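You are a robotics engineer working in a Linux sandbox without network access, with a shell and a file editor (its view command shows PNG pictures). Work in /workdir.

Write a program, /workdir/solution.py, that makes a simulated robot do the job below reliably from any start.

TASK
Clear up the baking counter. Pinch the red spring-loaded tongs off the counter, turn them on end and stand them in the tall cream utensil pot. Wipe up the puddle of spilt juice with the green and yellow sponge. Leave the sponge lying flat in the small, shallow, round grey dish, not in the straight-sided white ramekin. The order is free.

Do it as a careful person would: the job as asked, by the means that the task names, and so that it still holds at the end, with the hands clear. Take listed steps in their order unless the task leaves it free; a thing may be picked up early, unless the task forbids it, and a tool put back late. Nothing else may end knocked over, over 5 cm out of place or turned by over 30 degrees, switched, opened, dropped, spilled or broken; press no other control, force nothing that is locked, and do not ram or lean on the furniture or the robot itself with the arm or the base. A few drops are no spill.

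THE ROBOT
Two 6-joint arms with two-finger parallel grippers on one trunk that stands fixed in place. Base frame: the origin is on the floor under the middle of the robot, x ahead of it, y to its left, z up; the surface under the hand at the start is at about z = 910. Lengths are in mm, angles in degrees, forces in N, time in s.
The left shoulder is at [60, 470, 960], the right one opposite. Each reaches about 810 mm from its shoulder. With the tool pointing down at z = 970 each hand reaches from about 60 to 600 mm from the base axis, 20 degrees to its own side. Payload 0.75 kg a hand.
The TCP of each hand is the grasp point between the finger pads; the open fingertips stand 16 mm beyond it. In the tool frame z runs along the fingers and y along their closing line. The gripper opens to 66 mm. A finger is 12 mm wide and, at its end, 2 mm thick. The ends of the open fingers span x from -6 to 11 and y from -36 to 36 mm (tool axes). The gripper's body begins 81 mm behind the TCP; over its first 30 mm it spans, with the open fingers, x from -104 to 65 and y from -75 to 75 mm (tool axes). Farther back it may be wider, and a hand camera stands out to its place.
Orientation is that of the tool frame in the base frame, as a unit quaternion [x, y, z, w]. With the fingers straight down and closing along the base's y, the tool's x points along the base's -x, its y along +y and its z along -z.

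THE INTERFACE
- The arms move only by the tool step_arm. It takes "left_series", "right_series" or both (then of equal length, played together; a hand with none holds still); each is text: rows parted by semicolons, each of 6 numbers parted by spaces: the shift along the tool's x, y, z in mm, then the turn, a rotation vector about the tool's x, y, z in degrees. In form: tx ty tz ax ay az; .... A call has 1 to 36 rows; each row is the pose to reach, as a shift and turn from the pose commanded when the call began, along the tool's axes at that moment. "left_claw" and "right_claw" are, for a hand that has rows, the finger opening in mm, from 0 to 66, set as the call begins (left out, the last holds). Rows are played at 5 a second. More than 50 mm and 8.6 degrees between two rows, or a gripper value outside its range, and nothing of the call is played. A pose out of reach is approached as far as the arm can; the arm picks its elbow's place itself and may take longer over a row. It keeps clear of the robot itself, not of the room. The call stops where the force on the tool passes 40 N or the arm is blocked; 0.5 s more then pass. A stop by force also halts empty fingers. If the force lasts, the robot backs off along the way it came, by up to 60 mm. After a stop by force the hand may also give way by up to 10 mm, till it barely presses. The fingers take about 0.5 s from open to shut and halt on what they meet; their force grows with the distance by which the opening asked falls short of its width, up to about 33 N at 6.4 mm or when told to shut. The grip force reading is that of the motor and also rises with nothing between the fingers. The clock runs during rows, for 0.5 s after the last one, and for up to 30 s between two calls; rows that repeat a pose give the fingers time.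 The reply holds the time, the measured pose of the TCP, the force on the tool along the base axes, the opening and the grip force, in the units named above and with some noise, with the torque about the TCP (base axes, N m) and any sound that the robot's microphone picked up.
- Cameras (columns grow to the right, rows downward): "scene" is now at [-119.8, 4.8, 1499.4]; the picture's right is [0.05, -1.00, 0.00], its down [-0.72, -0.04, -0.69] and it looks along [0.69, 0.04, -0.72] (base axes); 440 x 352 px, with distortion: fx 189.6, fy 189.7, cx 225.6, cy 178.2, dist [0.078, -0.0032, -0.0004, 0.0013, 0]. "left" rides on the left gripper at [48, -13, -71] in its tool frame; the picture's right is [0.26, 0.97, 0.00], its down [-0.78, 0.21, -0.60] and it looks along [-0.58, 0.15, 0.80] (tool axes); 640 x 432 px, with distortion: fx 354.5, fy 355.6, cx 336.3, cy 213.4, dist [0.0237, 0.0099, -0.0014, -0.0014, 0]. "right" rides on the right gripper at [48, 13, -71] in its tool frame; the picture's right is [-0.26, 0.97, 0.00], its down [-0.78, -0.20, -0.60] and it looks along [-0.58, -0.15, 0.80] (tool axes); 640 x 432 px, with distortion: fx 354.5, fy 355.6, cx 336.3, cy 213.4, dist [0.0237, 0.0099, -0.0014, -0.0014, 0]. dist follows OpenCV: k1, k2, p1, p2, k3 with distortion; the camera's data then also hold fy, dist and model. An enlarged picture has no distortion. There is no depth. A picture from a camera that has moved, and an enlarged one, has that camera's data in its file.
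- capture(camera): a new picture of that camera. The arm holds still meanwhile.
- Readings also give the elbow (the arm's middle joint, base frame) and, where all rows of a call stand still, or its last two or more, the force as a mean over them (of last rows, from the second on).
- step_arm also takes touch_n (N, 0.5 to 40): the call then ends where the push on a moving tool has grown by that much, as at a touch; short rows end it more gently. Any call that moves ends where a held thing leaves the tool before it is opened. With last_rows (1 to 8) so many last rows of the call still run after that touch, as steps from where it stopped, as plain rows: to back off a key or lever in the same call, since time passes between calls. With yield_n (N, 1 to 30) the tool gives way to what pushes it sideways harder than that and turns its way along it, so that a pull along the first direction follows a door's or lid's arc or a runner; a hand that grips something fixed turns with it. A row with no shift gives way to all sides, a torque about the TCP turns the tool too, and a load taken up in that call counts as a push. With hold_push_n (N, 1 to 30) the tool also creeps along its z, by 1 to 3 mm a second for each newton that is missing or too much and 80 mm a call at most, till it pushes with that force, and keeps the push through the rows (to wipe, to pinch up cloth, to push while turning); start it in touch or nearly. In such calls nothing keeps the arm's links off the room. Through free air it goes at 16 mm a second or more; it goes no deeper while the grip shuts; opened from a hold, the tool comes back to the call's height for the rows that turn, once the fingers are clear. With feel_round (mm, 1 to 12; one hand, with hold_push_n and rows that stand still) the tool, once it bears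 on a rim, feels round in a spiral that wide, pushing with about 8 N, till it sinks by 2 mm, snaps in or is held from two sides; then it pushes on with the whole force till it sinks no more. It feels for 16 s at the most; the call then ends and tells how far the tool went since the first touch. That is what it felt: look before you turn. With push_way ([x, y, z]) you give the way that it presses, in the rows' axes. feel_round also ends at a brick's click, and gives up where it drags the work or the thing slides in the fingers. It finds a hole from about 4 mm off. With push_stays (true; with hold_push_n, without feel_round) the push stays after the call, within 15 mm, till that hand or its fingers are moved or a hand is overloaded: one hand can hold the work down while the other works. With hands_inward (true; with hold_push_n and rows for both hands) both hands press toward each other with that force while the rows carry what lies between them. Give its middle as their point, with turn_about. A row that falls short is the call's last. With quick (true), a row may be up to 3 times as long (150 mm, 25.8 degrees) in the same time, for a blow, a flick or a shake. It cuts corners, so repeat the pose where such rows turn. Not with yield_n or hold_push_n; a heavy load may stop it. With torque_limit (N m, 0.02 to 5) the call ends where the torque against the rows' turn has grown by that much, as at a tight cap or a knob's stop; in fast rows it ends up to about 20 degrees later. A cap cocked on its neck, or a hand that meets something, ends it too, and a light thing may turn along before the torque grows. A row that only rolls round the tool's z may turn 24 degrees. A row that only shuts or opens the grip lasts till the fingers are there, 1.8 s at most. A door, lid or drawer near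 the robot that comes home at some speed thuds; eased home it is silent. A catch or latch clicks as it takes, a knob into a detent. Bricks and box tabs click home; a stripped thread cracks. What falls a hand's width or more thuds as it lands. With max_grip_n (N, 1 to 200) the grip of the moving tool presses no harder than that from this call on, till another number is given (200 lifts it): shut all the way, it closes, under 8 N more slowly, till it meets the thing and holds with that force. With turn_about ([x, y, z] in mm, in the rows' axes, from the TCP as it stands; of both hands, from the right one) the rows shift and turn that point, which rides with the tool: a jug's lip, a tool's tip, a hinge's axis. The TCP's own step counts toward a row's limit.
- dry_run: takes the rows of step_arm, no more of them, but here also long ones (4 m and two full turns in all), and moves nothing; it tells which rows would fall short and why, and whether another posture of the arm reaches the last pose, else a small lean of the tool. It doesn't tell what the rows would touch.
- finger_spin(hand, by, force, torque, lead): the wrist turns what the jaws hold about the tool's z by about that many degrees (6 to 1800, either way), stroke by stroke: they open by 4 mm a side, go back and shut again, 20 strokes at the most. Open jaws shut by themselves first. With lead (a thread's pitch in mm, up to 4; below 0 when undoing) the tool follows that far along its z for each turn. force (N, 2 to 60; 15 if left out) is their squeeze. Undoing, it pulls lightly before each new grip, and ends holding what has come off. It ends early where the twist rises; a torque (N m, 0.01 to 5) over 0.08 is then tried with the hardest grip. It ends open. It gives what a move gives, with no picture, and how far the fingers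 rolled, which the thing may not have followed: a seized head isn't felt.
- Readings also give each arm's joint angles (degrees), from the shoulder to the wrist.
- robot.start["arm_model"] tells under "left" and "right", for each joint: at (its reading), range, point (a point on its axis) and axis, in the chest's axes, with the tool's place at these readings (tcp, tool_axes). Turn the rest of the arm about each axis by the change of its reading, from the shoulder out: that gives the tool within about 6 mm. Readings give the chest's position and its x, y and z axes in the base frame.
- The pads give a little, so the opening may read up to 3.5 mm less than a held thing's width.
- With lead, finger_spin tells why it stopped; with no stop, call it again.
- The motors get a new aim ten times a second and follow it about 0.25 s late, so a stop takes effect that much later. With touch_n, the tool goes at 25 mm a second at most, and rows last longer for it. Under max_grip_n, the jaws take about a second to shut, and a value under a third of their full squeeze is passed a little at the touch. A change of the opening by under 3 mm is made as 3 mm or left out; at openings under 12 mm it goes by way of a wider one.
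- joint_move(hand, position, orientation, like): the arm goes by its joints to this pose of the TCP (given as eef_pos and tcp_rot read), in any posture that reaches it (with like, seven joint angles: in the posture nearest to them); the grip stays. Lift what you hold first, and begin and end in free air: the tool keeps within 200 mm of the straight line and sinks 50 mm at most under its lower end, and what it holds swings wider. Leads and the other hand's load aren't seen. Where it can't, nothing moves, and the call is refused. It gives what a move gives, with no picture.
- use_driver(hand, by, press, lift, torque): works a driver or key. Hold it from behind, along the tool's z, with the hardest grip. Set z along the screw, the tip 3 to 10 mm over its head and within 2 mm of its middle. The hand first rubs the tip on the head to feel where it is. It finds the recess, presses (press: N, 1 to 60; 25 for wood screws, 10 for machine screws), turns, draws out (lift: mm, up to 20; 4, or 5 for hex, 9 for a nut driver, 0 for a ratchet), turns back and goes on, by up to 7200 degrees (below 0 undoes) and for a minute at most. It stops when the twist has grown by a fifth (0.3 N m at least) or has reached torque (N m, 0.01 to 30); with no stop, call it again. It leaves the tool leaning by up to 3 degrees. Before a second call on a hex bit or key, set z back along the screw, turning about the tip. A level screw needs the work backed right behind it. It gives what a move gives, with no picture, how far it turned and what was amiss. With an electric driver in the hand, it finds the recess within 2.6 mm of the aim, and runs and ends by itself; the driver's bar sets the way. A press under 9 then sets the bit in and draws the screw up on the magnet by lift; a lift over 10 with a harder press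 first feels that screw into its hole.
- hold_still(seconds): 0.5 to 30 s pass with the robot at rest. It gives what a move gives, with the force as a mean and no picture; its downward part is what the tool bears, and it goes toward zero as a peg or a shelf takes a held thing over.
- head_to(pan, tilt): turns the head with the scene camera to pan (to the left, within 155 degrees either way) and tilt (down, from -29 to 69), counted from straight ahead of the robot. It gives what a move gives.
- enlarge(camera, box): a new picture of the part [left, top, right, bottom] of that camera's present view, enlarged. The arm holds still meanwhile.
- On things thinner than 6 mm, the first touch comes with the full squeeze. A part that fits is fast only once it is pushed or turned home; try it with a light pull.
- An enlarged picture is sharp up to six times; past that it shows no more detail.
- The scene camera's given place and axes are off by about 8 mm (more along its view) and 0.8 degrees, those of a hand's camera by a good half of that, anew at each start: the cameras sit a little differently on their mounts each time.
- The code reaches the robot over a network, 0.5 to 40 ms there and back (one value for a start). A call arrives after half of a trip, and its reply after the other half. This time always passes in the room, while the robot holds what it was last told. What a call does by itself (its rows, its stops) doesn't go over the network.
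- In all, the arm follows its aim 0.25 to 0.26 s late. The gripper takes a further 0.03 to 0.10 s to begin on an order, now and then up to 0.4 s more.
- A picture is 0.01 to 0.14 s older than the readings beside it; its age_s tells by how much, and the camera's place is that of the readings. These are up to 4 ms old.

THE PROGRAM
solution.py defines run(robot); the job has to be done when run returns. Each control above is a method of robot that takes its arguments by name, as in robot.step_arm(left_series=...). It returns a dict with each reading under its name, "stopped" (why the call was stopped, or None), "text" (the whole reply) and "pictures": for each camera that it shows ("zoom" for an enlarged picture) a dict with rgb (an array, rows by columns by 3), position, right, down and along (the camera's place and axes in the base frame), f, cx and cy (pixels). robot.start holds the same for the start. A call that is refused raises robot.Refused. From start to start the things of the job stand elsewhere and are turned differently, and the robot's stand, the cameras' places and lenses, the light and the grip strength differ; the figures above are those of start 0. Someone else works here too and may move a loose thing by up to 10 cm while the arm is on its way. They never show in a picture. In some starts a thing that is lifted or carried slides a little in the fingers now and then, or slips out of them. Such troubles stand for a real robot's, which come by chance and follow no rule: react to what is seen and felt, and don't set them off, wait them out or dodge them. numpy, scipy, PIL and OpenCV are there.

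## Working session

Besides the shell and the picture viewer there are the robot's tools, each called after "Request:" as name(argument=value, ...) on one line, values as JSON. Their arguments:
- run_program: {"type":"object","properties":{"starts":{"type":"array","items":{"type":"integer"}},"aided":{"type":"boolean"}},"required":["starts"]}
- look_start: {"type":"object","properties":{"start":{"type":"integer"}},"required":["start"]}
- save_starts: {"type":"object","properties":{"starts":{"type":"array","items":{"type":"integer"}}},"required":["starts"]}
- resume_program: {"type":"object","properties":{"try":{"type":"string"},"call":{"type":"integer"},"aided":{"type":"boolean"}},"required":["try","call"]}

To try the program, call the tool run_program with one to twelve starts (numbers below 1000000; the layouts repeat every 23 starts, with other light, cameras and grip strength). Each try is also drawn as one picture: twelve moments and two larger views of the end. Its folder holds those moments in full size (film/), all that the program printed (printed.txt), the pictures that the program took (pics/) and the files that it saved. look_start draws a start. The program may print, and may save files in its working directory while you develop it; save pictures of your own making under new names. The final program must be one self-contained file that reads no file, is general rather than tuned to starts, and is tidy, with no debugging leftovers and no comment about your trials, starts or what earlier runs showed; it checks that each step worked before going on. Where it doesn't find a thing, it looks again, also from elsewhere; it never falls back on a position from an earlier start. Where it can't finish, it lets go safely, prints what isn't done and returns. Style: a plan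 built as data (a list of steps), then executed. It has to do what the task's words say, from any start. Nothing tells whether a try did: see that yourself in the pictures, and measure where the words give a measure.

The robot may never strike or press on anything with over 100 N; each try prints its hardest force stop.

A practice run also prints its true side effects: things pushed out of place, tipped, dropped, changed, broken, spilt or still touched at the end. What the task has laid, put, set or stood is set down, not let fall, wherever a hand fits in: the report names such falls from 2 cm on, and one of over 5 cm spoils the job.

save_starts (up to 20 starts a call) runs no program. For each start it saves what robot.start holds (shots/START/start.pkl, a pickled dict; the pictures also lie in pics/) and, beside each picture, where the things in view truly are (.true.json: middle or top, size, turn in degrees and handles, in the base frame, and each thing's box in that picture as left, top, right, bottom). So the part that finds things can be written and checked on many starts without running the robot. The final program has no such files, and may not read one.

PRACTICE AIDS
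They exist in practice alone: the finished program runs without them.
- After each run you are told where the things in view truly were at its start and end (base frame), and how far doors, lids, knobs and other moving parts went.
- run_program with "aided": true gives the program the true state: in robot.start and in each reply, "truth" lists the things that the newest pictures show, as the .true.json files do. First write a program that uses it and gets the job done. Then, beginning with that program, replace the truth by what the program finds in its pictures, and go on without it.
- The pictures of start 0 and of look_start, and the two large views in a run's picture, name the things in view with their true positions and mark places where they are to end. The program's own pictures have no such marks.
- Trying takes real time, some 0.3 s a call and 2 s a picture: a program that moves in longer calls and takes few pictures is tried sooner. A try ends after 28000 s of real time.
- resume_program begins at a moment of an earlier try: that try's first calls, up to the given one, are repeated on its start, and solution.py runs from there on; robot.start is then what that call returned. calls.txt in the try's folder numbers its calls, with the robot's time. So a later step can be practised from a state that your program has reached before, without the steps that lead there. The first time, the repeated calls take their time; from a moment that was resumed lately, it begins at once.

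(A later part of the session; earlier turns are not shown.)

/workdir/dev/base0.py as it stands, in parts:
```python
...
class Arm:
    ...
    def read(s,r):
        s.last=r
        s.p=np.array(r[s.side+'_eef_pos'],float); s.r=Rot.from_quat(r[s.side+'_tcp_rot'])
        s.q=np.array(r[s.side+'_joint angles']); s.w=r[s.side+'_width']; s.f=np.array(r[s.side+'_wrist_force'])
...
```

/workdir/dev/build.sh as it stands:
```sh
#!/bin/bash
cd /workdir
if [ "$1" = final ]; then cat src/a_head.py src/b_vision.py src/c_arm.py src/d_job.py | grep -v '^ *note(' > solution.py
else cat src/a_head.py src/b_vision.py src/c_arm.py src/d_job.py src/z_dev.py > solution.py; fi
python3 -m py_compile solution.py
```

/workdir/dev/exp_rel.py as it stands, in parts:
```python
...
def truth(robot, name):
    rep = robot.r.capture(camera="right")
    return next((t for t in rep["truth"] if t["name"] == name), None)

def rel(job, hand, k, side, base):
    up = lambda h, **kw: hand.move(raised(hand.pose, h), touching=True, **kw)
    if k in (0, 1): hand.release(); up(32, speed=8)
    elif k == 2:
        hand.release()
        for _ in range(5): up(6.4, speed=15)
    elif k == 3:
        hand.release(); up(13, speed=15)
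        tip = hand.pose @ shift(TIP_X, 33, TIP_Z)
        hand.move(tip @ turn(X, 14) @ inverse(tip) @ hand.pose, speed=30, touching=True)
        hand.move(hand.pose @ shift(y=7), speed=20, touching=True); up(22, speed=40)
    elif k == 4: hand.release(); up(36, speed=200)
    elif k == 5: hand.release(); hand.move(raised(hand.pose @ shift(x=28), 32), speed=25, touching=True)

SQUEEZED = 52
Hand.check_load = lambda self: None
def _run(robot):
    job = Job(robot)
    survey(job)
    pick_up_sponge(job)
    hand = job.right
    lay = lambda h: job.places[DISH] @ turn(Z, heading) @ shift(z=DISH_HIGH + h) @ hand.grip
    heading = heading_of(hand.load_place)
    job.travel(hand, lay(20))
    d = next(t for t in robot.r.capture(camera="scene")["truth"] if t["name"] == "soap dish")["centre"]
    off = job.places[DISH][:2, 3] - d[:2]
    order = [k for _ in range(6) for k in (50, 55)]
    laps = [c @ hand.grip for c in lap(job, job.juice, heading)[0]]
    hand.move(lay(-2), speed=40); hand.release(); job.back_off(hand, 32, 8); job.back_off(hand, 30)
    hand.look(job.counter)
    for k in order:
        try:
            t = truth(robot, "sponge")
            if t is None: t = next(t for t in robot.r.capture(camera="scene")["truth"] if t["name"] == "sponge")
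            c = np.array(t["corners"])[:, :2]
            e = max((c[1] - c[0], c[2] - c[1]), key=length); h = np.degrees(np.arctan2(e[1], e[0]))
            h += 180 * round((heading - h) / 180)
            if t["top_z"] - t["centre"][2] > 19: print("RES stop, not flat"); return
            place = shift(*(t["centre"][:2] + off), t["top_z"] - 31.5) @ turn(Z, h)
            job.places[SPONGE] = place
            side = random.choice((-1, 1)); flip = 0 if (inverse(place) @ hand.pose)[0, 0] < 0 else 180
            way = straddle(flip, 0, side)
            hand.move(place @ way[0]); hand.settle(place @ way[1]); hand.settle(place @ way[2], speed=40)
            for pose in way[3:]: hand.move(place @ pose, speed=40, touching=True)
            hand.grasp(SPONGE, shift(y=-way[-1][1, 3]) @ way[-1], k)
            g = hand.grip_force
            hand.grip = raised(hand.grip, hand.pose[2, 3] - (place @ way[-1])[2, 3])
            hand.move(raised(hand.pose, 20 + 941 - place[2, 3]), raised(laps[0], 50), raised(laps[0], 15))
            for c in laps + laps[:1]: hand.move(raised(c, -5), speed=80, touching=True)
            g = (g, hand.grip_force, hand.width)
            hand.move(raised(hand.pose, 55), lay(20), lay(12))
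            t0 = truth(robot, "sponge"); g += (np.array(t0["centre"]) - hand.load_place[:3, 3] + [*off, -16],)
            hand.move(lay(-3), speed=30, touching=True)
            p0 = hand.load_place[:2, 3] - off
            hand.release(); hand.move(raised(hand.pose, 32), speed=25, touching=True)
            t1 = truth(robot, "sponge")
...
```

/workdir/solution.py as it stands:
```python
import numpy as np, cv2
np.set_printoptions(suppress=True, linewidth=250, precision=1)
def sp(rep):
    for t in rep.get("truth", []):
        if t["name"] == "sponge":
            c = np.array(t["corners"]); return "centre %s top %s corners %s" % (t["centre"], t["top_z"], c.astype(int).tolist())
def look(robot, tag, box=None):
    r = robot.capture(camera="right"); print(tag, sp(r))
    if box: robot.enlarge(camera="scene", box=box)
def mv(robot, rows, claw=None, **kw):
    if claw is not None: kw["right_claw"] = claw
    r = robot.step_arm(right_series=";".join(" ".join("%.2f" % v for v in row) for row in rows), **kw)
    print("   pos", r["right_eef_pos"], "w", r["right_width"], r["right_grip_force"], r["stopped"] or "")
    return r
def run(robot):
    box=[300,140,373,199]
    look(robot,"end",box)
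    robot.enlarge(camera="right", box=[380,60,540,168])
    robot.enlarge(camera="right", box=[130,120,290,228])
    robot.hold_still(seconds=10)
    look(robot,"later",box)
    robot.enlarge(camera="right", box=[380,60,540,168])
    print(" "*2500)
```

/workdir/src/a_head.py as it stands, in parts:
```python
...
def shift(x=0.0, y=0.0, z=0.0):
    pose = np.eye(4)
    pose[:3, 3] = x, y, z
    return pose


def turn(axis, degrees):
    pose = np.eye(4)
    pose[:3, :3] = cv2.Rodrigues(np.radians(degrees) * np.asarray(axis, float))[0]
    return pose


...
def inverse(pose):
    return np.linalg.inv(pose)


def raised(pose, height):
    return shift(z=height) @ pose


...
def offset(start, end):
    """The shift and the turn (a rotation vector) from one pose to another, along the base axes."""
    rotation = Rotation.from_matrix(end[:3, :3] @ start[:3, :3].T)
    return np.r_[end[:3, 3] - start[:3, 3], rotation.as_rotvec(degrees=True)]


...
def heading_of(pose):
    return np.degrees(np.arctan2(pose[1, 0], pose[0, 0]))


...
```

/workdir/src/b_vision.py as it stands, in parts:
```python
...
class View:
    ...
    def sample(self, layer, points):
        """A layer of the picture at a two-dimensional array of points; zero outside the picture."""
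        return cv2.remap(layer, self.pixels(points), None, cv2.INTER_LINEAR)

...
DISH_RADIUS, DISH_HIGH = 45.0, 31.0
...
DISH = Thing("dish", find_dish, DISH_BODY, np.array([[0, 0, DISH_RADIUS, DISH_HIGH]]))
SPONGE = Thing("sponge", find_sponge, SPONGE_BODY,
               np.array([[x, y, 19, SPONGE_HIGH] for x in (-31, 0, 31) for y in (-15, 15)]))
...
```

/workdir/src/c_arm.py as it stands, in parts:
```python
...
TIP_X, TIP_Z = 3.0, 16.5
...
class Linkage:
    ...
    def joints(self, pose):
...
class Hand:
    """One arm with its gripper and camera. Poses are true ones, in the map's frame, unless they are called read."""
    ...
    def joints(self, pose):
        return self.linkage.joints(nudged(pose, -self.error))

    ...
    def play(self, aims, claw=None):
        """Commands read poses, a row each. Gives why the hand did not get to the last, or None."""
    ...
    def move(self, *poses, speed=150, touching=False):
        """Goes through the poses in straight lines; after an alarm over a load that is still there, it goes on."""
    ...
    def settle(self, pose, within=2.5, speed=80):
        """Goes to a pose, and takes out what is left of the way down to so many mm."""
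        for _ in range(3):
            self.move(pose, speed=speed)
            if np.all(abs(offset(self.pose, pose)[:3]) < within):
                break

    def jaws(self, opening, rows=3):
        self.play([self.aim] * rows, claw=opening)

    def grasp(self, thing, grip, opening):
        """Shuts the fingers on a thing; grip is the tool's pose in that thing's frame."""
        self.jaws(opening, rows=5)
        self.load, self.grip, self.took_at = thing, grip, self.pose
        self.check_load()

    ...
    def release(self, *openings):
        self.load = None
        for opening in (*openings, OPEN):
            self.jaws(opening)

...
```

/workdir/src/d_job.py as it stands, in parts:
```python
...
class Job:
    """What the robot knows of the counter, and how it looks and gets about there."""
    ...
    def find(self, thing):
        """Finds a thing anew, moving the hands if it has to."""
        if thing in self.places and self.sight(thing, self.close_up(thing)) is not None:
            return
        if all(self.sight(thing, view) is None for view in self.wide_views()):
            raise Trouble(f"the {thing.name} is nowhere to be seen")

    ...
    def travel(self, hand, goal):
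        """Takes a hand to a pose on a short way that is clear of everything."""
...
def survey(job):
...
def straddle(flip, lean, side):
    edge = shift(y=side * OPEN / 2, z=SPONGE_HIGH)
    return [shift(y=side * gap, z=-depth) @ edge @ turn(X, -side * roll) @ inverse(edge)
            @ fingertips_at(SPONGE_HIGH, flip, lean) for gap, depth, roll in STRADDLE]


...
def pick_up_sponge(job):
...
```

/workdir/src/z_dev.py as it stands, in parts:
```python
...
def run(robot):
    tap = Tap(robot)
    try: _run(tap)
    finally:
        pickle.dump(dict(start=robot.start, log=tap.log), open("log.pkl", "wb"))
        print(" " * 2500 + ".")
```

View /workdir/view/m1.png

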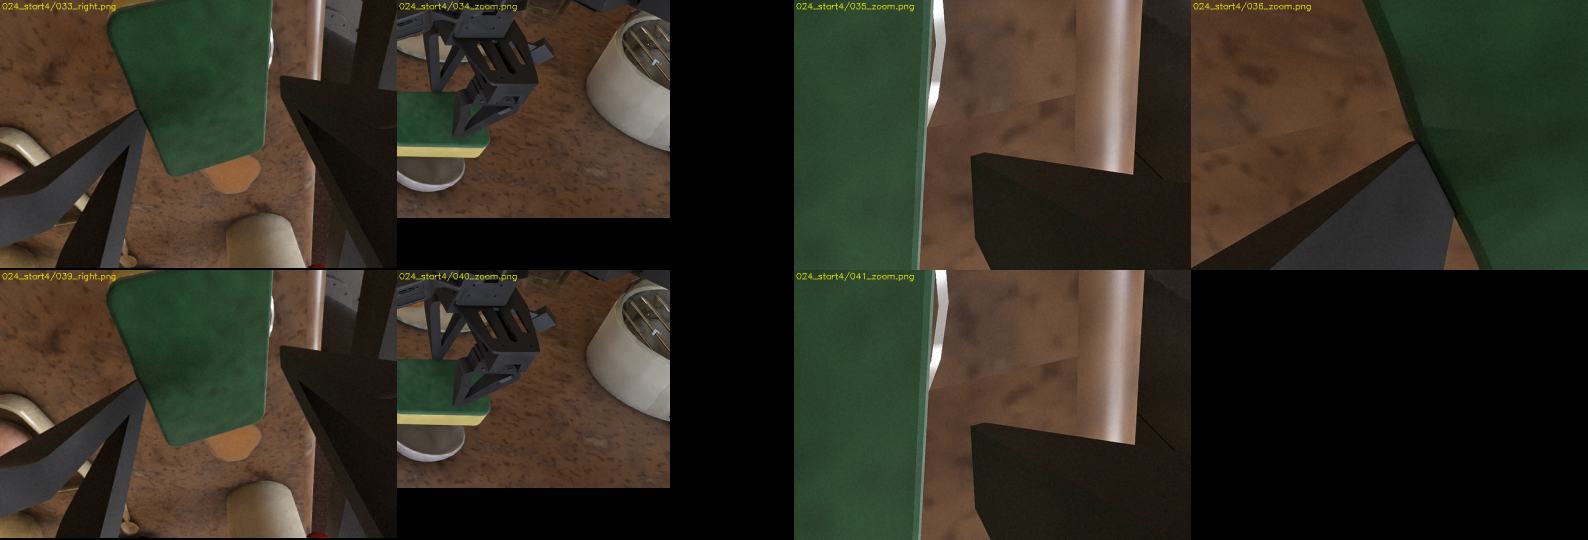

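```bash
cd /workdir && python3 - <<'EOF'
s=open('dev/exp_rel.py').read()
head=s[:s.index("def rel(")]
body='''
Hand.check_load = lambda self: None
def raw(hand, heights, claw):
    lead = offset(hand.read, hand.aim)
    q = hand.linkage.joints(hand.read)
    aims = []
    for h in heights:
        j = hand.joints(raised(hand.pose, h)); d = j - q
        aims.append(hand.linkage.pose(j + np.where(d < 0, hand.drag[0], hand.drag[1])) if h else hand.aim)
    hand.play(aims, claw=claw); hand.load = None

def rel(job, hand, k, lay):
    up = lambda h, **kw: hand.move(raised(hand.pose, h), touching=True, **kw)
    if k == "rise":
        hand.move(lay(-3), speed=30, touching=True); raw(hand, [24, 40, 40], 66)
    elif k == "drop":
        hand.move(lay(26), speed=30); hand.release(); up(10, speed=30)
    elif k == "shallow":
        hand.move(lay(-3), speed=30, touching=True); hand.release(); hand.move(lay(12), speed=20); hand.jaws(38, 4); hand.move(lay(26), speed=30); hand.release(); up(10, speed=30)
    elif k == "length":
        hand.move(lay(-3), speed=30, touching=True); hand.release(); up(5, speed=20); hand.move(hand.pose @ shift(x=66), speed=40); up(30, speed=60)

def unhook(job, hand, lay):
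    hand.move(lay(24), speed=40); hand.jaws(44); hand.move(lay(18), speed=30, touching=True)
    base = hand.pose
    tip = base @ shift(TIP_X, 0, TIP_Z)
    for r in (22, -22, 0): hand.move(tip @ turn(X, r) @ inverse(tip) @ base, speed=60, touching=True)
    hand.move(lay(40), speed=30); hand.release()

def _run(robot):
    job = Job(robot)
    survey(job)
    pick_up_sponge(job)
    hand = job.right
    lay = lambda h: job.places[DISH] @ turn(Z, heading) @ shift(z=DISH_HIGH + h) @ hand.grip
    heading = heading_of(hand.load_place)
    job.travel(hand, lay(30))
    job.find(DISH); job.travel(hand, lay(30))
    d = next(t for t in robot.r.capture(camera="scene")["truth"] if t["name"] == "soap dish")["centre"]
    off = job.places[DISH][:2, 3] - d[:2]
    order = [k for _ in range(4) for k in random.sample(KINDS, len(KINDS))]
    for k in order:
        try:
            hand.move(lay(12), speed=60)
            rel(job, hand, k, lay)
            t = truth(robot, "sponge")
            print("RES", k, "top", t["top_z"], "off", np.array(t["centre"][:2]) - d[:2], "HOOK" if t["top_z"] > 976 else "")
            for _ in range(3):
                if t["top_z"] <= 976: break
                unhook(job, hand, lay); t = truth(robot, "sponge")
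                print("RES unhook top", t["top_z"], "off", np.array(t["centre"][:2]) - d[:2], "HOOK" if t["top_z"] > 976 else "")
            if t["top_z"] - t["centre"][2] > 19 or t["top_z"] > 976: print("RES stop, not flat"); return
            c = np.array(t["corners"])[:, :2]
            e = max((c[1] - c[0], c[2] - c[1]), key=length); h = np.degrees(np.arctan2(e[1], e[0]))
            h += 180 * round((heading - h) / 180)
            place = shift(*(t["centre"][:2] + off), t["top_z"] - 31.5) @ turn(Z, h)
            side = random.choice((-1, 1)); flip = 0 if (inverse(place) @ hand.pose)[0, 0] < 0 else 180
            way = straddle(flip, 0, side)
            hand.move(raised(hand.pose, 10), raised(place @ way[1], 10)); hand.settle(place @ way[1]); hand.settle(place @ way[2], speed=40)
            for pose in way[3:]: hand.move(place @ pose, speed=40, touching=True)
            hand.grasp(SPONGE, shift(y=-way[-1][1, 3]) @ way[-1], SQUEEZED)
            hand.grip = raised(hand.grip, hand.pose[2, 3] - (place @ way[-1])[2, 3])
            hand.move(raised(hand.pose, 14 + 941 - place[2, 3]), speed=80)
        except Trouble as tr:
            print("RES", k, "trouble", tr); return
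KINDS = ["rise", "drop", "shallow", "length"]
'''
open('dev/exp_rel.py','w').write(head+body)
EOF
sed -i 's/print(" " \* 2500 + ".")/print(" " * 2500)/' src/z_dev.py; bash dev/build.sh && cat dev/exp_rel.py >> solution.py
```

```text
(no output)
```

Request:
run_program(starts=[1,4,3], aided=true)

```text
start 1: the program crashed; ended at 258 s after 193 calls; force stops 0; side effects: cubby sponge is still touched; cubby sponge was laid on the spill, not wiped over it; picture: runs/025_start1/film.png
truly, at the start (base frame, mm): tongs middle [293.0, 231.0, 925.0], turned -125.0 degrees; utensil pot middle [421.0, 14.0, 975.0], turned 68.0 degrees; sponge middle [450.0, -120.0, 926.0]; soap dish middle [450.0, -262.0, 926.0], turned -106.0 degrees; egg steamer lid middle [426.0, -630.0, 1024.0], turned to -0.0 degrees (shut 0.0, open 95.0); egg steamer switch middle [327.0, -618.0, 937.0], turned to 0.0 degrees (shut 0.0, open 16.0); egg steamer middle [431.0, -630.0, 949.0], turned -90.0 degrees; orange half middle [575.0, -425.0, 931.0], turned -90.0 degrees; stand mixer beater middle [660.0, 450.0, 1041.0], turned to 0.0 degrees (shut 0.0, open 180.0); mixer bowl middle [660.0, 432.0, 1026.0], turned -90.0 degrees; orange half middle [595.0, -345.0, 931.0], turned -90.0 degrees; flat plate middle [605.0, -390.0, 912.0], turned -90.0 degrees; juice glass middle [630.0, -560.0, 953.0], turned -90.0 degrees; orange half middle [650.0, -400.0, 931.0], turned -90.0 degrees; egg middle [568.0, -212.0, 934.0], turned -176.0 degrees; stand mixer head middle [741.0, 450.0, 1196.0], turned to -0.0 degrees (shut 0.0, open 50.0)
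truly, at the end (base frame, mm): tongs middle [293.0, 231.0, 925.0], turned -125.0 degrees; utensil pot middle [421.0, 14.0, 975.0], turned 68.0 degrees; sponge middle [450.0, -259.0, 953.0]; soap dish middle [457.0, -263.0, 926.0], turned -105.0 degrees; egg middle [568.0, -212.0, 934.0], turned -176.0 degrees; egg middle [567.0, -155.0, 934.0], turned 147.0 degrees; egg dish middle [585.0, -181.0, 921.0], turned -90.0 degrees; orange half middle [595.0, -345.0, 931.0], turned -90.0 degrees; egg middle [618.0, -215.0, 934.0], turned 158.0 degrees; egg middle [618.0, -153.0, 934.0], turned 160.0 degrees; flat plate middle [605.0, -390.0, 912.0], turned -90.0 degrees; orange half middle [575.0, -425.0, 931.0], turned -90.0 degrees; scone ring drawer middle [457.0, -290.0, 755.0], slid to 0.0 (shut 0.0, open 359.0); orange half middle [650.0, -400.0, 931.0], turned -90.0 degrees; wooden spoon middle [540.0, 0.0, 913.0], turned 75.0 degrees; ramekin middle [740.0, -180.0, 935.0], turned -90.0 degrees
truly, parts that move: egg steamer lid turns from 0 (shut) to 95 (open) degrees: -0 at the start, -0 to -0 on the way, -0 at the end; egg steamer switch turns from 0 (shut) to 16 (open) degrees: 0 at the start, 0 to 0 on the way, 0 at the end; stand mixer beater turns from 0 (shut) to 180 (open) degrees: 0 at the start, 0 to 0 on the way, 0 at the end; stand mixer head turns from 0 (shut) to 50 (open) degrees: -0 at the start, -0 to -0 on the way, -0 at the end; kitchen scale tare button slides from 0 (shut) to 2 (open) mm: -0 at the start, -0 to -0 on the way, -0 at the end; scone ring drawer slides from 0 (shut) to 359 (open) mm: 0 at the start, 0 to 0 on the way, 0 at the end
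                                                                                                                                                                                                                                                                                                                                                                                                                                                                                                                                                                                                                                                                                                                                                                                                                                                                                                                                                                                                                                                                                                                                                                                                                                                                                                                                                             
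Traceback (most recent call last):
  File "solution.py", line 1369, in run
    try: _run(tap)
         ~~~~^^^^^
  File "solution.py", line 1424, in _run
    rel(job, hand, k, lay)
    ~~~^^^^^^^^^^^^^^^^^^^
  File "solution.py", line 1394, in rel
    hand.move(lay(-3), speed=30, touching=True); raw(hand, [24, 40, 40], 66)
                                                 ~~~^^^^^^^^^^^^^^^^^^^^^^^^
  File "solution.py", line 1389, in raw
    hand.play(aims, claw=claw); hand.load = None
    ~~~~~~~~~^^^^^^^^^^^^^^^^^
  File "solution.py", line 688, in play
    reply = self.robot.step_arm(**{f"{self.side}_series": rows}, **jaws)
  File "solution.py", line 1355, in call
    rep = getattr(s.r, name)(**kw); s.n += 1
Refused: row 1 steps farther than a row can; nothing moved

start 4: the program ran to its end; ended at 128 s after 88 calls; force stops 0; side effects: cubby sponge was laid on the spill, not wiped over it; picture: runs/025_start4/film.png
truly, at the start (base frame, mm): tongs middle [373.0, 159.0, 925.0], turned -160.0 degrees; utensil pot middle [361.0, -32.0, 975.0], turned -164.0 degrees; sponge middle [500.0, -170.0, 926.0]; soap dish middle [367.0, -333.0, 926.0], turned -122.0 degrees; stand mixer beater middle [710.0, 400.0, 1041.0], turned to 0.0 degrees (shut 0.0, open 180.0); egg middle [618.0, -262.0, 934.0], turned -176.0 degrees; mixer bowl middle [710.0, 382.0, 1026.0], turned -90.0 degrees; egg middle [617.0, -205.0, 934.0], turned 147.0 degrees
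truly, at the end (base frame, mm): tongs middle [373.0, 159.0, 925.0], turned -160.0 degrees; utensil pot middle [361.0, -32.0, 975.0], turned -164.0 degrees; sponge middle [369.0, -339.0, 963.0]; soap dish middle [367.0, -333.0, 926.0], turned -122.0 degrees; egg middle [618.0, -262.0, 934.0], turned -176.0 degrees; scone ring drawer middle [507.0, -340.0, 755.0], slid to 0.0 (shut 0.0, open 359.0); egg middle [617.0, -205.0, 934.0], turned 147.0 degrees; orange half middle [645.0, -395.0, 931.0], turned -90.0 degrees; egg dish middle [635.0, -231.0, 921.0], turned -90.0 degrees; egg middle [668.0, -265.0, 934.0], turned 158.0 degrees; flat plate middle [655.0, -440.0, 912.0], turned -90.0 degrees; egg middle [668.0, -203.0, 934.0], turned 160.0 degrees; egg steamer switch middle [377.0, -668.0, 937.0], turned to 0.0 degrees (shut 0.0, open 16.0); orange half middle [700.0, -450.0, 931.0], turned -90.0 degrees; egg steamer lid middle [476.0, -680.0, 1024.0], turned to -0.0 degrees (shut 0.0, open 95.0); wooden spoon middle [590.0, -50.0, 913.0], turned 75.0 degrees
truly, parts that move: stand mixer beater turns from 0 (shut) to 180 (open) degrees: 0 at the start, 0 to 0 on the way, 0 at the end; kitchen scale tare button slides from 0 (shut) to 2 (open) mm: -0 at the start, -0 to -0 on the way, -0 at the end; scone ring drawer slides from 0 (shut) to 359 (open) mm: 0 at the start, 0 to 0 on the way, 0 at the end; egg steamer switch turns from 0 (shut) to 16 (open) degrees: 0 at the start, 0 to 0 on the way, 0 at the end; egg steamer lid turns from 0 (shut) to 95 (open) degrees: -0 at the start, -0 to -0 on the way, -0 at the end

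start 3: the program ran to its end; ended at 392 s after 291 calls; force stops 0; side effects: cubby sponge is still touched; cubby sponge was laid on the spill, not wiped over it; picture: runs/025_start3/film.png
truly, at the start (base frame, mm): tongs middle [420.0, 325.0, 925.0], turned -116.0 degrees; utensil pot middle [394.0, 48.0, 975.0], turned 10.0 degrees; sponge middle [496.0, -161.0, 926.0]; soap dish middle [379.0, -270.0, 926.0], turned -79.0 degrees; egg steamer lid middle [476.0, -580.0, 1024.0], turned to -0.0 degrees (shut 0.0, open 95.0); egg steamer switch middle [377.0, -568.0, 937.0], turned to 0.0 degrees (shut 0.0, open 16.0); egg steamer middle [481.0, -580.0, 949.0], turned -90.0 degrees; orange half middle [625.0, -375.0, 931.0], turned -90.0 degrees; stand mixer beater middle [710.0, 500.0, 1041.0], turned to 0.0 degrees (shut 0.0, open 180.0); mixer bowl middle [710.0, 482.0, 1026.0], turned -90.0 degrees; juice glass middle [680.0, -510.0, 953.0], turned -90.0 degrees
truly, at the end (base frame, mm): tongs middle [420.0, 325.0, 925.0], turned -116.0 degrees; utensil pot middle [394.0, 48.0, 975.0], turned 10.0 degrees; sponge middle [390.0, -276.0, 965.0]; soap dish middle [379.0, -270.0, 926.0], turned -79.0 degrees; scone ring drawer middle [507.0, -240.0, 755.0], slid to 0.0 (shut 0.0, open 359.0); egg middle [618.0, -162.0, 934.0], turned -176.0 degrees; orange half middle [645.0, -295.0, 931.0], turned -90.0 degrees; flat plate middle [655.0, -340.0, 912.0], turned -90.0 degrees; egg middle [617.0, -105.0, 934.0], turned 147.0 degrees; egg dish middle [635.0, -131.0, 921.0], turned -90.0 degrees; egg middle [668.0, -165.0, 934.0], turned 158.0 degrees; egg steamer switch middle [377.0, -568.0, 937.0], turned to 0.0 degrees (shut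 0.0, open 16.0); orange half middle [700.0, -350.0, 931.0], turned -90.0 degrees; egg middle [668.0, -103.0, 934.0], turned 160.0 degrees; egg steamer middle [481.0, -580.0, 949.0], turned -90.0 degrees; egg steamer lid middle [476.0, -580.0, 1024.0], turned to -0.0 degrees (shut 0.0, open 95.0)
truly, parts that move: egg steamer lid turns from 0 (shut) to 95 (open) degrees: -0 at the start, -0 to -0 on the way, -0 at the end; egg steamer switch turns from 0 (shut) to 16 (open) degrees: 0 at the start, 0 to 0 on the way, 0 at the end; stand mixer beater turns from 0 (shut) to 180 (open) degrees: 0 at the start, 0 to 0 on the way, 0 at the end; scone ring drawer slides from 0 (shut) to 359 (open) mm: 0 at the start, 0 to 0 on the way, 0 at the end
```

```bash
cd /workdir; for d in runs/025_start*; do grep -h 'RES\|Error' $d/printed.txt | sed 's/RES//; s/top//; s/off//; s/\.0//g; s/\.//g; s/ \+/ /g' | tr '\n' '|'; echo; done
```

```text
 drop 973 [-3 2] | rise 973 [-5 -1] | length 973 [-5 2] | shallow 973 [-2 0] | length 973 [-2 1] | drop 999 [-1 -4] HOOK| unhook 973 [ 4 -3] | rise 973 [-5 -3] | shallow 973 [-5 0] | shallow 973 [-5 -2] | drop 973 [-14 3] |
 shallow 973 [0 6] | length 973 [ 2 -2] | rise 991 [ 5 -1] HOOK| unhook 973 [ 3 -3] | drop 973 [1 0] | shallow 973 [3 1] | drop 973 [ 4 -2] | length 973 [ 3 -4] | rise 988 [ 4 -1] HOOK| unhook 973 [-4 -4] | rise 973 [1 1] | shallow 973 [-2 -3] | drop 973 [-1 -1] | length 973 [ 2 -1] | shallow 973 [ 2 -2] | drop 973 [ 1 -2] | length 973 [ 2 -3] | rise 973 [ 1 -2] |
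 shallow 973 [3 1] | length 973 [3 0] | rise 1011 [ 2 -6] HOOK| unhook 1011 [ 2 -6] HOOK| unhook 1011 [ 2 -6] HOOK| unhook 1011 [ 2 -6] HOOK| s, not flat|
```

```bash
cd /workdir && python3 - <<'EOF'
s=open('dev/exp_rel.py').read()
s=s.replace('''    elif k == "length":''','''    elif k == "back":
        hand.move(lay(-3), speed=30, touching=True); hand.release(); up(5, speed=20); hand.move(hand.pose @ shift(x=-66), speed=40); up(30, speed=60)
    elif k == "length":''')
s=s.replace('KINDS = ["rise", "drop", "shallow", "length"]','KINDS = ["length", "back", "shallow"]').replace("for _ in range(4) for k in random","for _ in range(5) for k in random")
open('dev/exp_rel.py','w').write(s)
EOF
bash dev/build.sh && cat dev/exp_rel.py >> solution.py && python3 -m py_compile solution.py
```

```text
(no output)
```

Request:
run_program(starts=[1,4,2], aided=true)

```text
start 1: the program ran to its end; ended at 383 s after 279 calls; force stops 0; side effects: cubby sponge is still touched; cubby sponge was laid on the spill, not wiped over it; picture: runs/026_start1/film.png
truly, at the start (base frame, mm): tongs middle [293.0, 231.0, 925.0], turned -125.0 degrees; utensil pot middle [421.0, 14.0, 975.0], turned 68.0 degrees; sponge middle [450.0, -120.0, 926.0]; soap dish middle [450.0, -262.0, 926.0], turned -106.0 degrees; egg steamer lid middle [426.0, -630.0, 1024.0], turned to -0.0 degrees (shut 0.0, open 95.0); egg steamer switch middle [327.0, -618.0, 937.0], turned to 0.0 degrees (shut 0.0, open 16.0); egg steamer middle [431.0, -630.0, 949.0], turned -90.0 degrees; orange half middle [575.0, -425.0, 931.0], turned -90.0 degrees; stand mixer beater middle [660.0, 450.0, 1041.0], turned to 0.0 degrees (shut 0.0, open 180.0); mixer bowl middle [660.0, 432.0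, 1026.0], turned -90.0 degrees; orange half middle [595.0, -345.0, 931.0], turned -90.0 degrees; flat plate middle [605.0, -390.0, 912.0], turned -90.0 degrees; juice glass middle [630.0, -560.0, 953.0], turned -90.0 degrees; orange half middle [650.0, -400.0, 931.0], turned -90.0 degrees; egg middle [568.0, -212.0, 934.0], turned -176.0 degrees; stand mixer head middle [741.0, 450.0, 1196.0], turned to -0.0 degrees (shut 0.0, open 50.0)
truly, at the end (base frame, mm): tongs middle [293.0, 231.0, 925.0], turned -125.0 degrees; utensil pot middle [421.0, 14.0, 975.0], turned 68.0 degrees; sponge middle [459.0, -263.0, 962.0]; soap dish middle [452.0, -261.0, 928.0], turned -106.0 degrees; egg middle [568.0, -212.0, 934.0], turned -176.0 degrees; egg middle [567.0, -155.0, 934.0], turned 147.0 degrees; egg dish middle [585.0, -181.0, 921.0], turned -90.0 degrees; orange half middle [595.0, -345.0, 931.0], turned -90.0 degrees; egg middle [618.0, -215.0, 934.0], turned 158.0 degrees; egg middle [618.0, -153.0, 934.0], turned 160.0 degrees; flat plate middle [605.0, -390.0, 912.0], turned -90.0 degrees; orange half middle [575.0, -425.0, 931.0], turned -90.0 degrees; scone ring drawer middle [457.0, -290.0, 755.0], slid to 0.0 (shut 0.0, open 359.0); orange half middle [650.0, -400.0, 931.0], turned -90.0 degrees; wooden spoon middle [540.0, 0.0, 913.0], turned 75.0 degrees; ramekin middle [740.0, -180.0, 935.0], turned -90.0 degrees
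truly, parts that move: egg steamer lid turns from 0 (shut) to 95 (open) degrees: -0 at the start, -0 to -0 on the way, -0 at the end; egg steamer switch turns from 0 (shut) to 16 (open) degrees: 0 at the start, 0 to 0 on the way, 0 at the end; stand mixer beater turns from 0 (shut) to 180 (open) degrees: 0 at the start, 0 to 0 on the way, 0 at the end; stand mixer head turns from 0 (shut) to 50 (open) degrees: -0 at the start, -0 to -0 on the way, -0 at the end; kitchen scale tare button slides from 0 (shut) to 2 (open) mm: -0 at the start, -0 to -0 on the way, -0 at the end; scone ring drawer slides from 0 (shut) to 359 (open) mm: 0 at the start, 0 to 0 on the way, 0 at the end

start 4: the program ran to its end; ended at 385 s after 283 calls; force stops 0; side effects: cubby sponge is still touched; cubby sponge was laid on the spill, not wiped over it; picture: runs/026_start4/film.png
truly, at the start (base frame, mm): tongs middle [373.0, 159.0, 925.0], turned -160.0 degrees; utensil pot middle [361.0, -32.0, 975.0], turned -164.0 degrees; sponge middle [500.0, -170.0, 926.0]; soap dish middle [367.0, -333.0, 926.0], turned -122.0 degrees; stand mixer beater middle [710.0, 400.0, 1041.0], turned to 0.0 degrees (shut 0.0, open 180.0); egg middle [618.0, -262.0, 934.0], turned -176.0 degrees; mixer bowl middle [710.0, 382.0, 1026.0], turned -90.0 degrees; egg middle [617.0, -205.0, 934.0], turned 147.0 degrees
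truly, at the end (base frame, mm): tongs middle [373.0, 159.0, 925.0], turned -160.0 degrees; utensil pot middle [361.0, -32.0, 975.0], turned -164.0 degrees; sponge middle [394.0, -322.0, 968.0]; soap dish middle [365.0, -337.0, 926.0], turned -127.0 degrees; egg middle [618.0, -262.0, 934.0], turned -176.0 degrees; scone ring drawer middle [507.0, -340.0, 755.0], slid to 0.0 (shut 0.0, open 359.0); egg middle [617.0, -205.0, 934.0], turned 147.0 degrees; egg dish middle [635.0, -231.0, 921.0], turned -90.0 degrees; orange half middle [645.0, -395.0, 931.0], turned -90.0 degrees; orange half middle [625.0, -475.0, 931.0], turned -90.0 degrees; egg middle [668.0, -265.0, 934.0], turned 158.0 degrees; flat plate middle [655.0, -440.0, 912.0], turned -90.0 degrees; egg middle [668.0, -203.0, 934.0], turned 160.0 degrees; orange half middle [700.0, -450.0, 931.0], turned -90.0 degrees; wooden spoon middle [590.0, -50.0, 913.0], turned 75.0 degrees; egg steamer switch middle [377.0, -668.0, 937.0], turned to 0.0 degrees (shut 0.0, open 16.0)
truly, parts that move: stand mixer beater turns from 0 (shut) to 180 (open) degrees: 0 at the start, 0 to 0 on the way, 0 at the end; kitchen scale tare button slides from 0 (shut) to 2 (open) mm: -0 at the start, -0 to -0 on the way, -0 at the end; scone ring drawer slides from 0 (shut) to 359 (open) mm: 0 at the start, 0 to 0 on the way, 0 at the end; egg steamer switch turns from 0 (shut) to 16 (open) degrees: 0 at the start, 0 to 0 on the way, 0 at the end; egg steamer lid turns from 0 (shut) to 95 (open) degrees: -0 at the start, -0 to -0 on the way, -0 at the end; tea towel drawer slides from 0 (shut) to 359 (open) mm: 0 at the start, 0 to 0 on the way, 0 at the end

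start 2: the program ran to its end; ended at 115 s after 73 calls; force stops 0; side effects: cubby sponge was laid on the spill, not wiped over it; picture: runs/026_start2/film.png
truly, at the start (base frame, mm): tongs middle [431.0, 282.0, 925.0], turned 107.0 degrees; utensil pot middle [388.0, 14.0, 975.0], turned -157.0 degrees; sponge middle [542.0, -131.0, 926.0]; soap dish middle [417.0, -312.0, 926.0], turned 137.0 degrees; egg steamer lid middle [526.0, -630.0, 1024.0], turned to -0.0 degrees (shut 0.0, open 95.0); egg steamer middle [531.0, -630.0, 949.0], turned -90.0 degrees; orange half middle [675.0, -425.0, 931.0], turned -90.0 degrees
truly, at the end (base frame, mm): tongs middle [431.0, 282.0, 925.0], turned 107.0 degrees; utensil pot middle [388.0, 14.0, 975.0], turned -157.0 degrees; sponge middle [409.0, -313.0, 962.0]; soap dish middle [418.0, -314.0, 926.0], turned 140.0 degrees; egg middle [668.0, -212.0, 934.0], turned -176.0 degrees; scone ring drawer middle [557.0, -290.0, 755.0], slid to 0.0 (shut 0.0, open 359.0); orange half middle [695.0, -345.0, 931.0], turned -90.0 degrees; orange half middle [675.0, -425.0, 931.0], turned -90.0 degrees; egg middle [667.0, -155.0, 934.0], turned 147.0 degrees; egg dish middle [685.0, -181.0, 921.0], turned -90.0 degrees; flat plate middle [705.0, -390.0, 912.0], turned -90.0 degrees; egg middle [718.0, -215.0, 934.0], turned 158.0 degrees; egg steamer lid middle [526.0, -630.0, 1024.0], turned to -0.0 degrees (shut 0.0, open 95.0); egg steamer middle [531.0, -630.0, 949.0], turned -90.0 degrees; egg middle [718.0, -153.0, 934.0], turned 160.0 degrees; orange half middle [750.0, -400.0, 931.0], turned -90.0 degrees
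truly, parts that move: egg steamer lid turns from 0 (shut) to 95 (open) degrees: -0 at the start, -0 to -0 on the way, -0 at the end; egg steamer switch turns from 0 (shut) to 16 (open) degrees: 0 at the start, 0 to 0 on the way, 0 at the end; scone ring drawer slides from 0 (shut) to 359 (open) mm: 0 at the start, 0 to 0 on the way, 0 at the end
```

```bash
cd /workdir; for d in runs/026_start*; do grep -h 'RES\|Error' $d/printed.txt | sed 's/RES//; s/top//; s/off//; s/\.0//g; s/\.//g; s/ \+/ /g' | tr '\n' '|'; echo; done
```

```text
 length 973 [-5 3] | back 973 [-8 -7] | shallow 973 [-1 -2] | length 973 [-4 -1] | back 973 [-6 -4] | shallow 973 [-3 -4] | shallow 973 [-7 -2] | length 973 [-5 2] | back 973 [-5 -3] | shallow 973 [-4 -1] | back 973 [-8 -5] | length 973 [-1 -1] | back 973 [-4 -5] | length 973 [-4 -1] | shallow 973 [-2 -2] |
 length 973 [-4 -2] | back 1011 [-8 0] HOOK| unhook 1011 [-8 0] HOOK| unhook 1011 [-8 0] HOOK| unhook 1011 [-8 -1] HOOK| s, not flat|
 back 973 [1 0] | shallow 973 [4 0] | length 973 [3 0] | length 973 [1 3] | back 973 [ 1 -2] | shallow 973 [2 4] | length 973 [ 2 -2] | back 973 [2 1] | shallow 973 [ 2 -3] | shallow 973 [ 1 -1] | back 973 [1 0] | length 973 [3 0] | back 973 [2 2] | length 973 [ 1 -3] | shallow 1002 [3 7] HOOK| unhook 973 [13 9] |
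```

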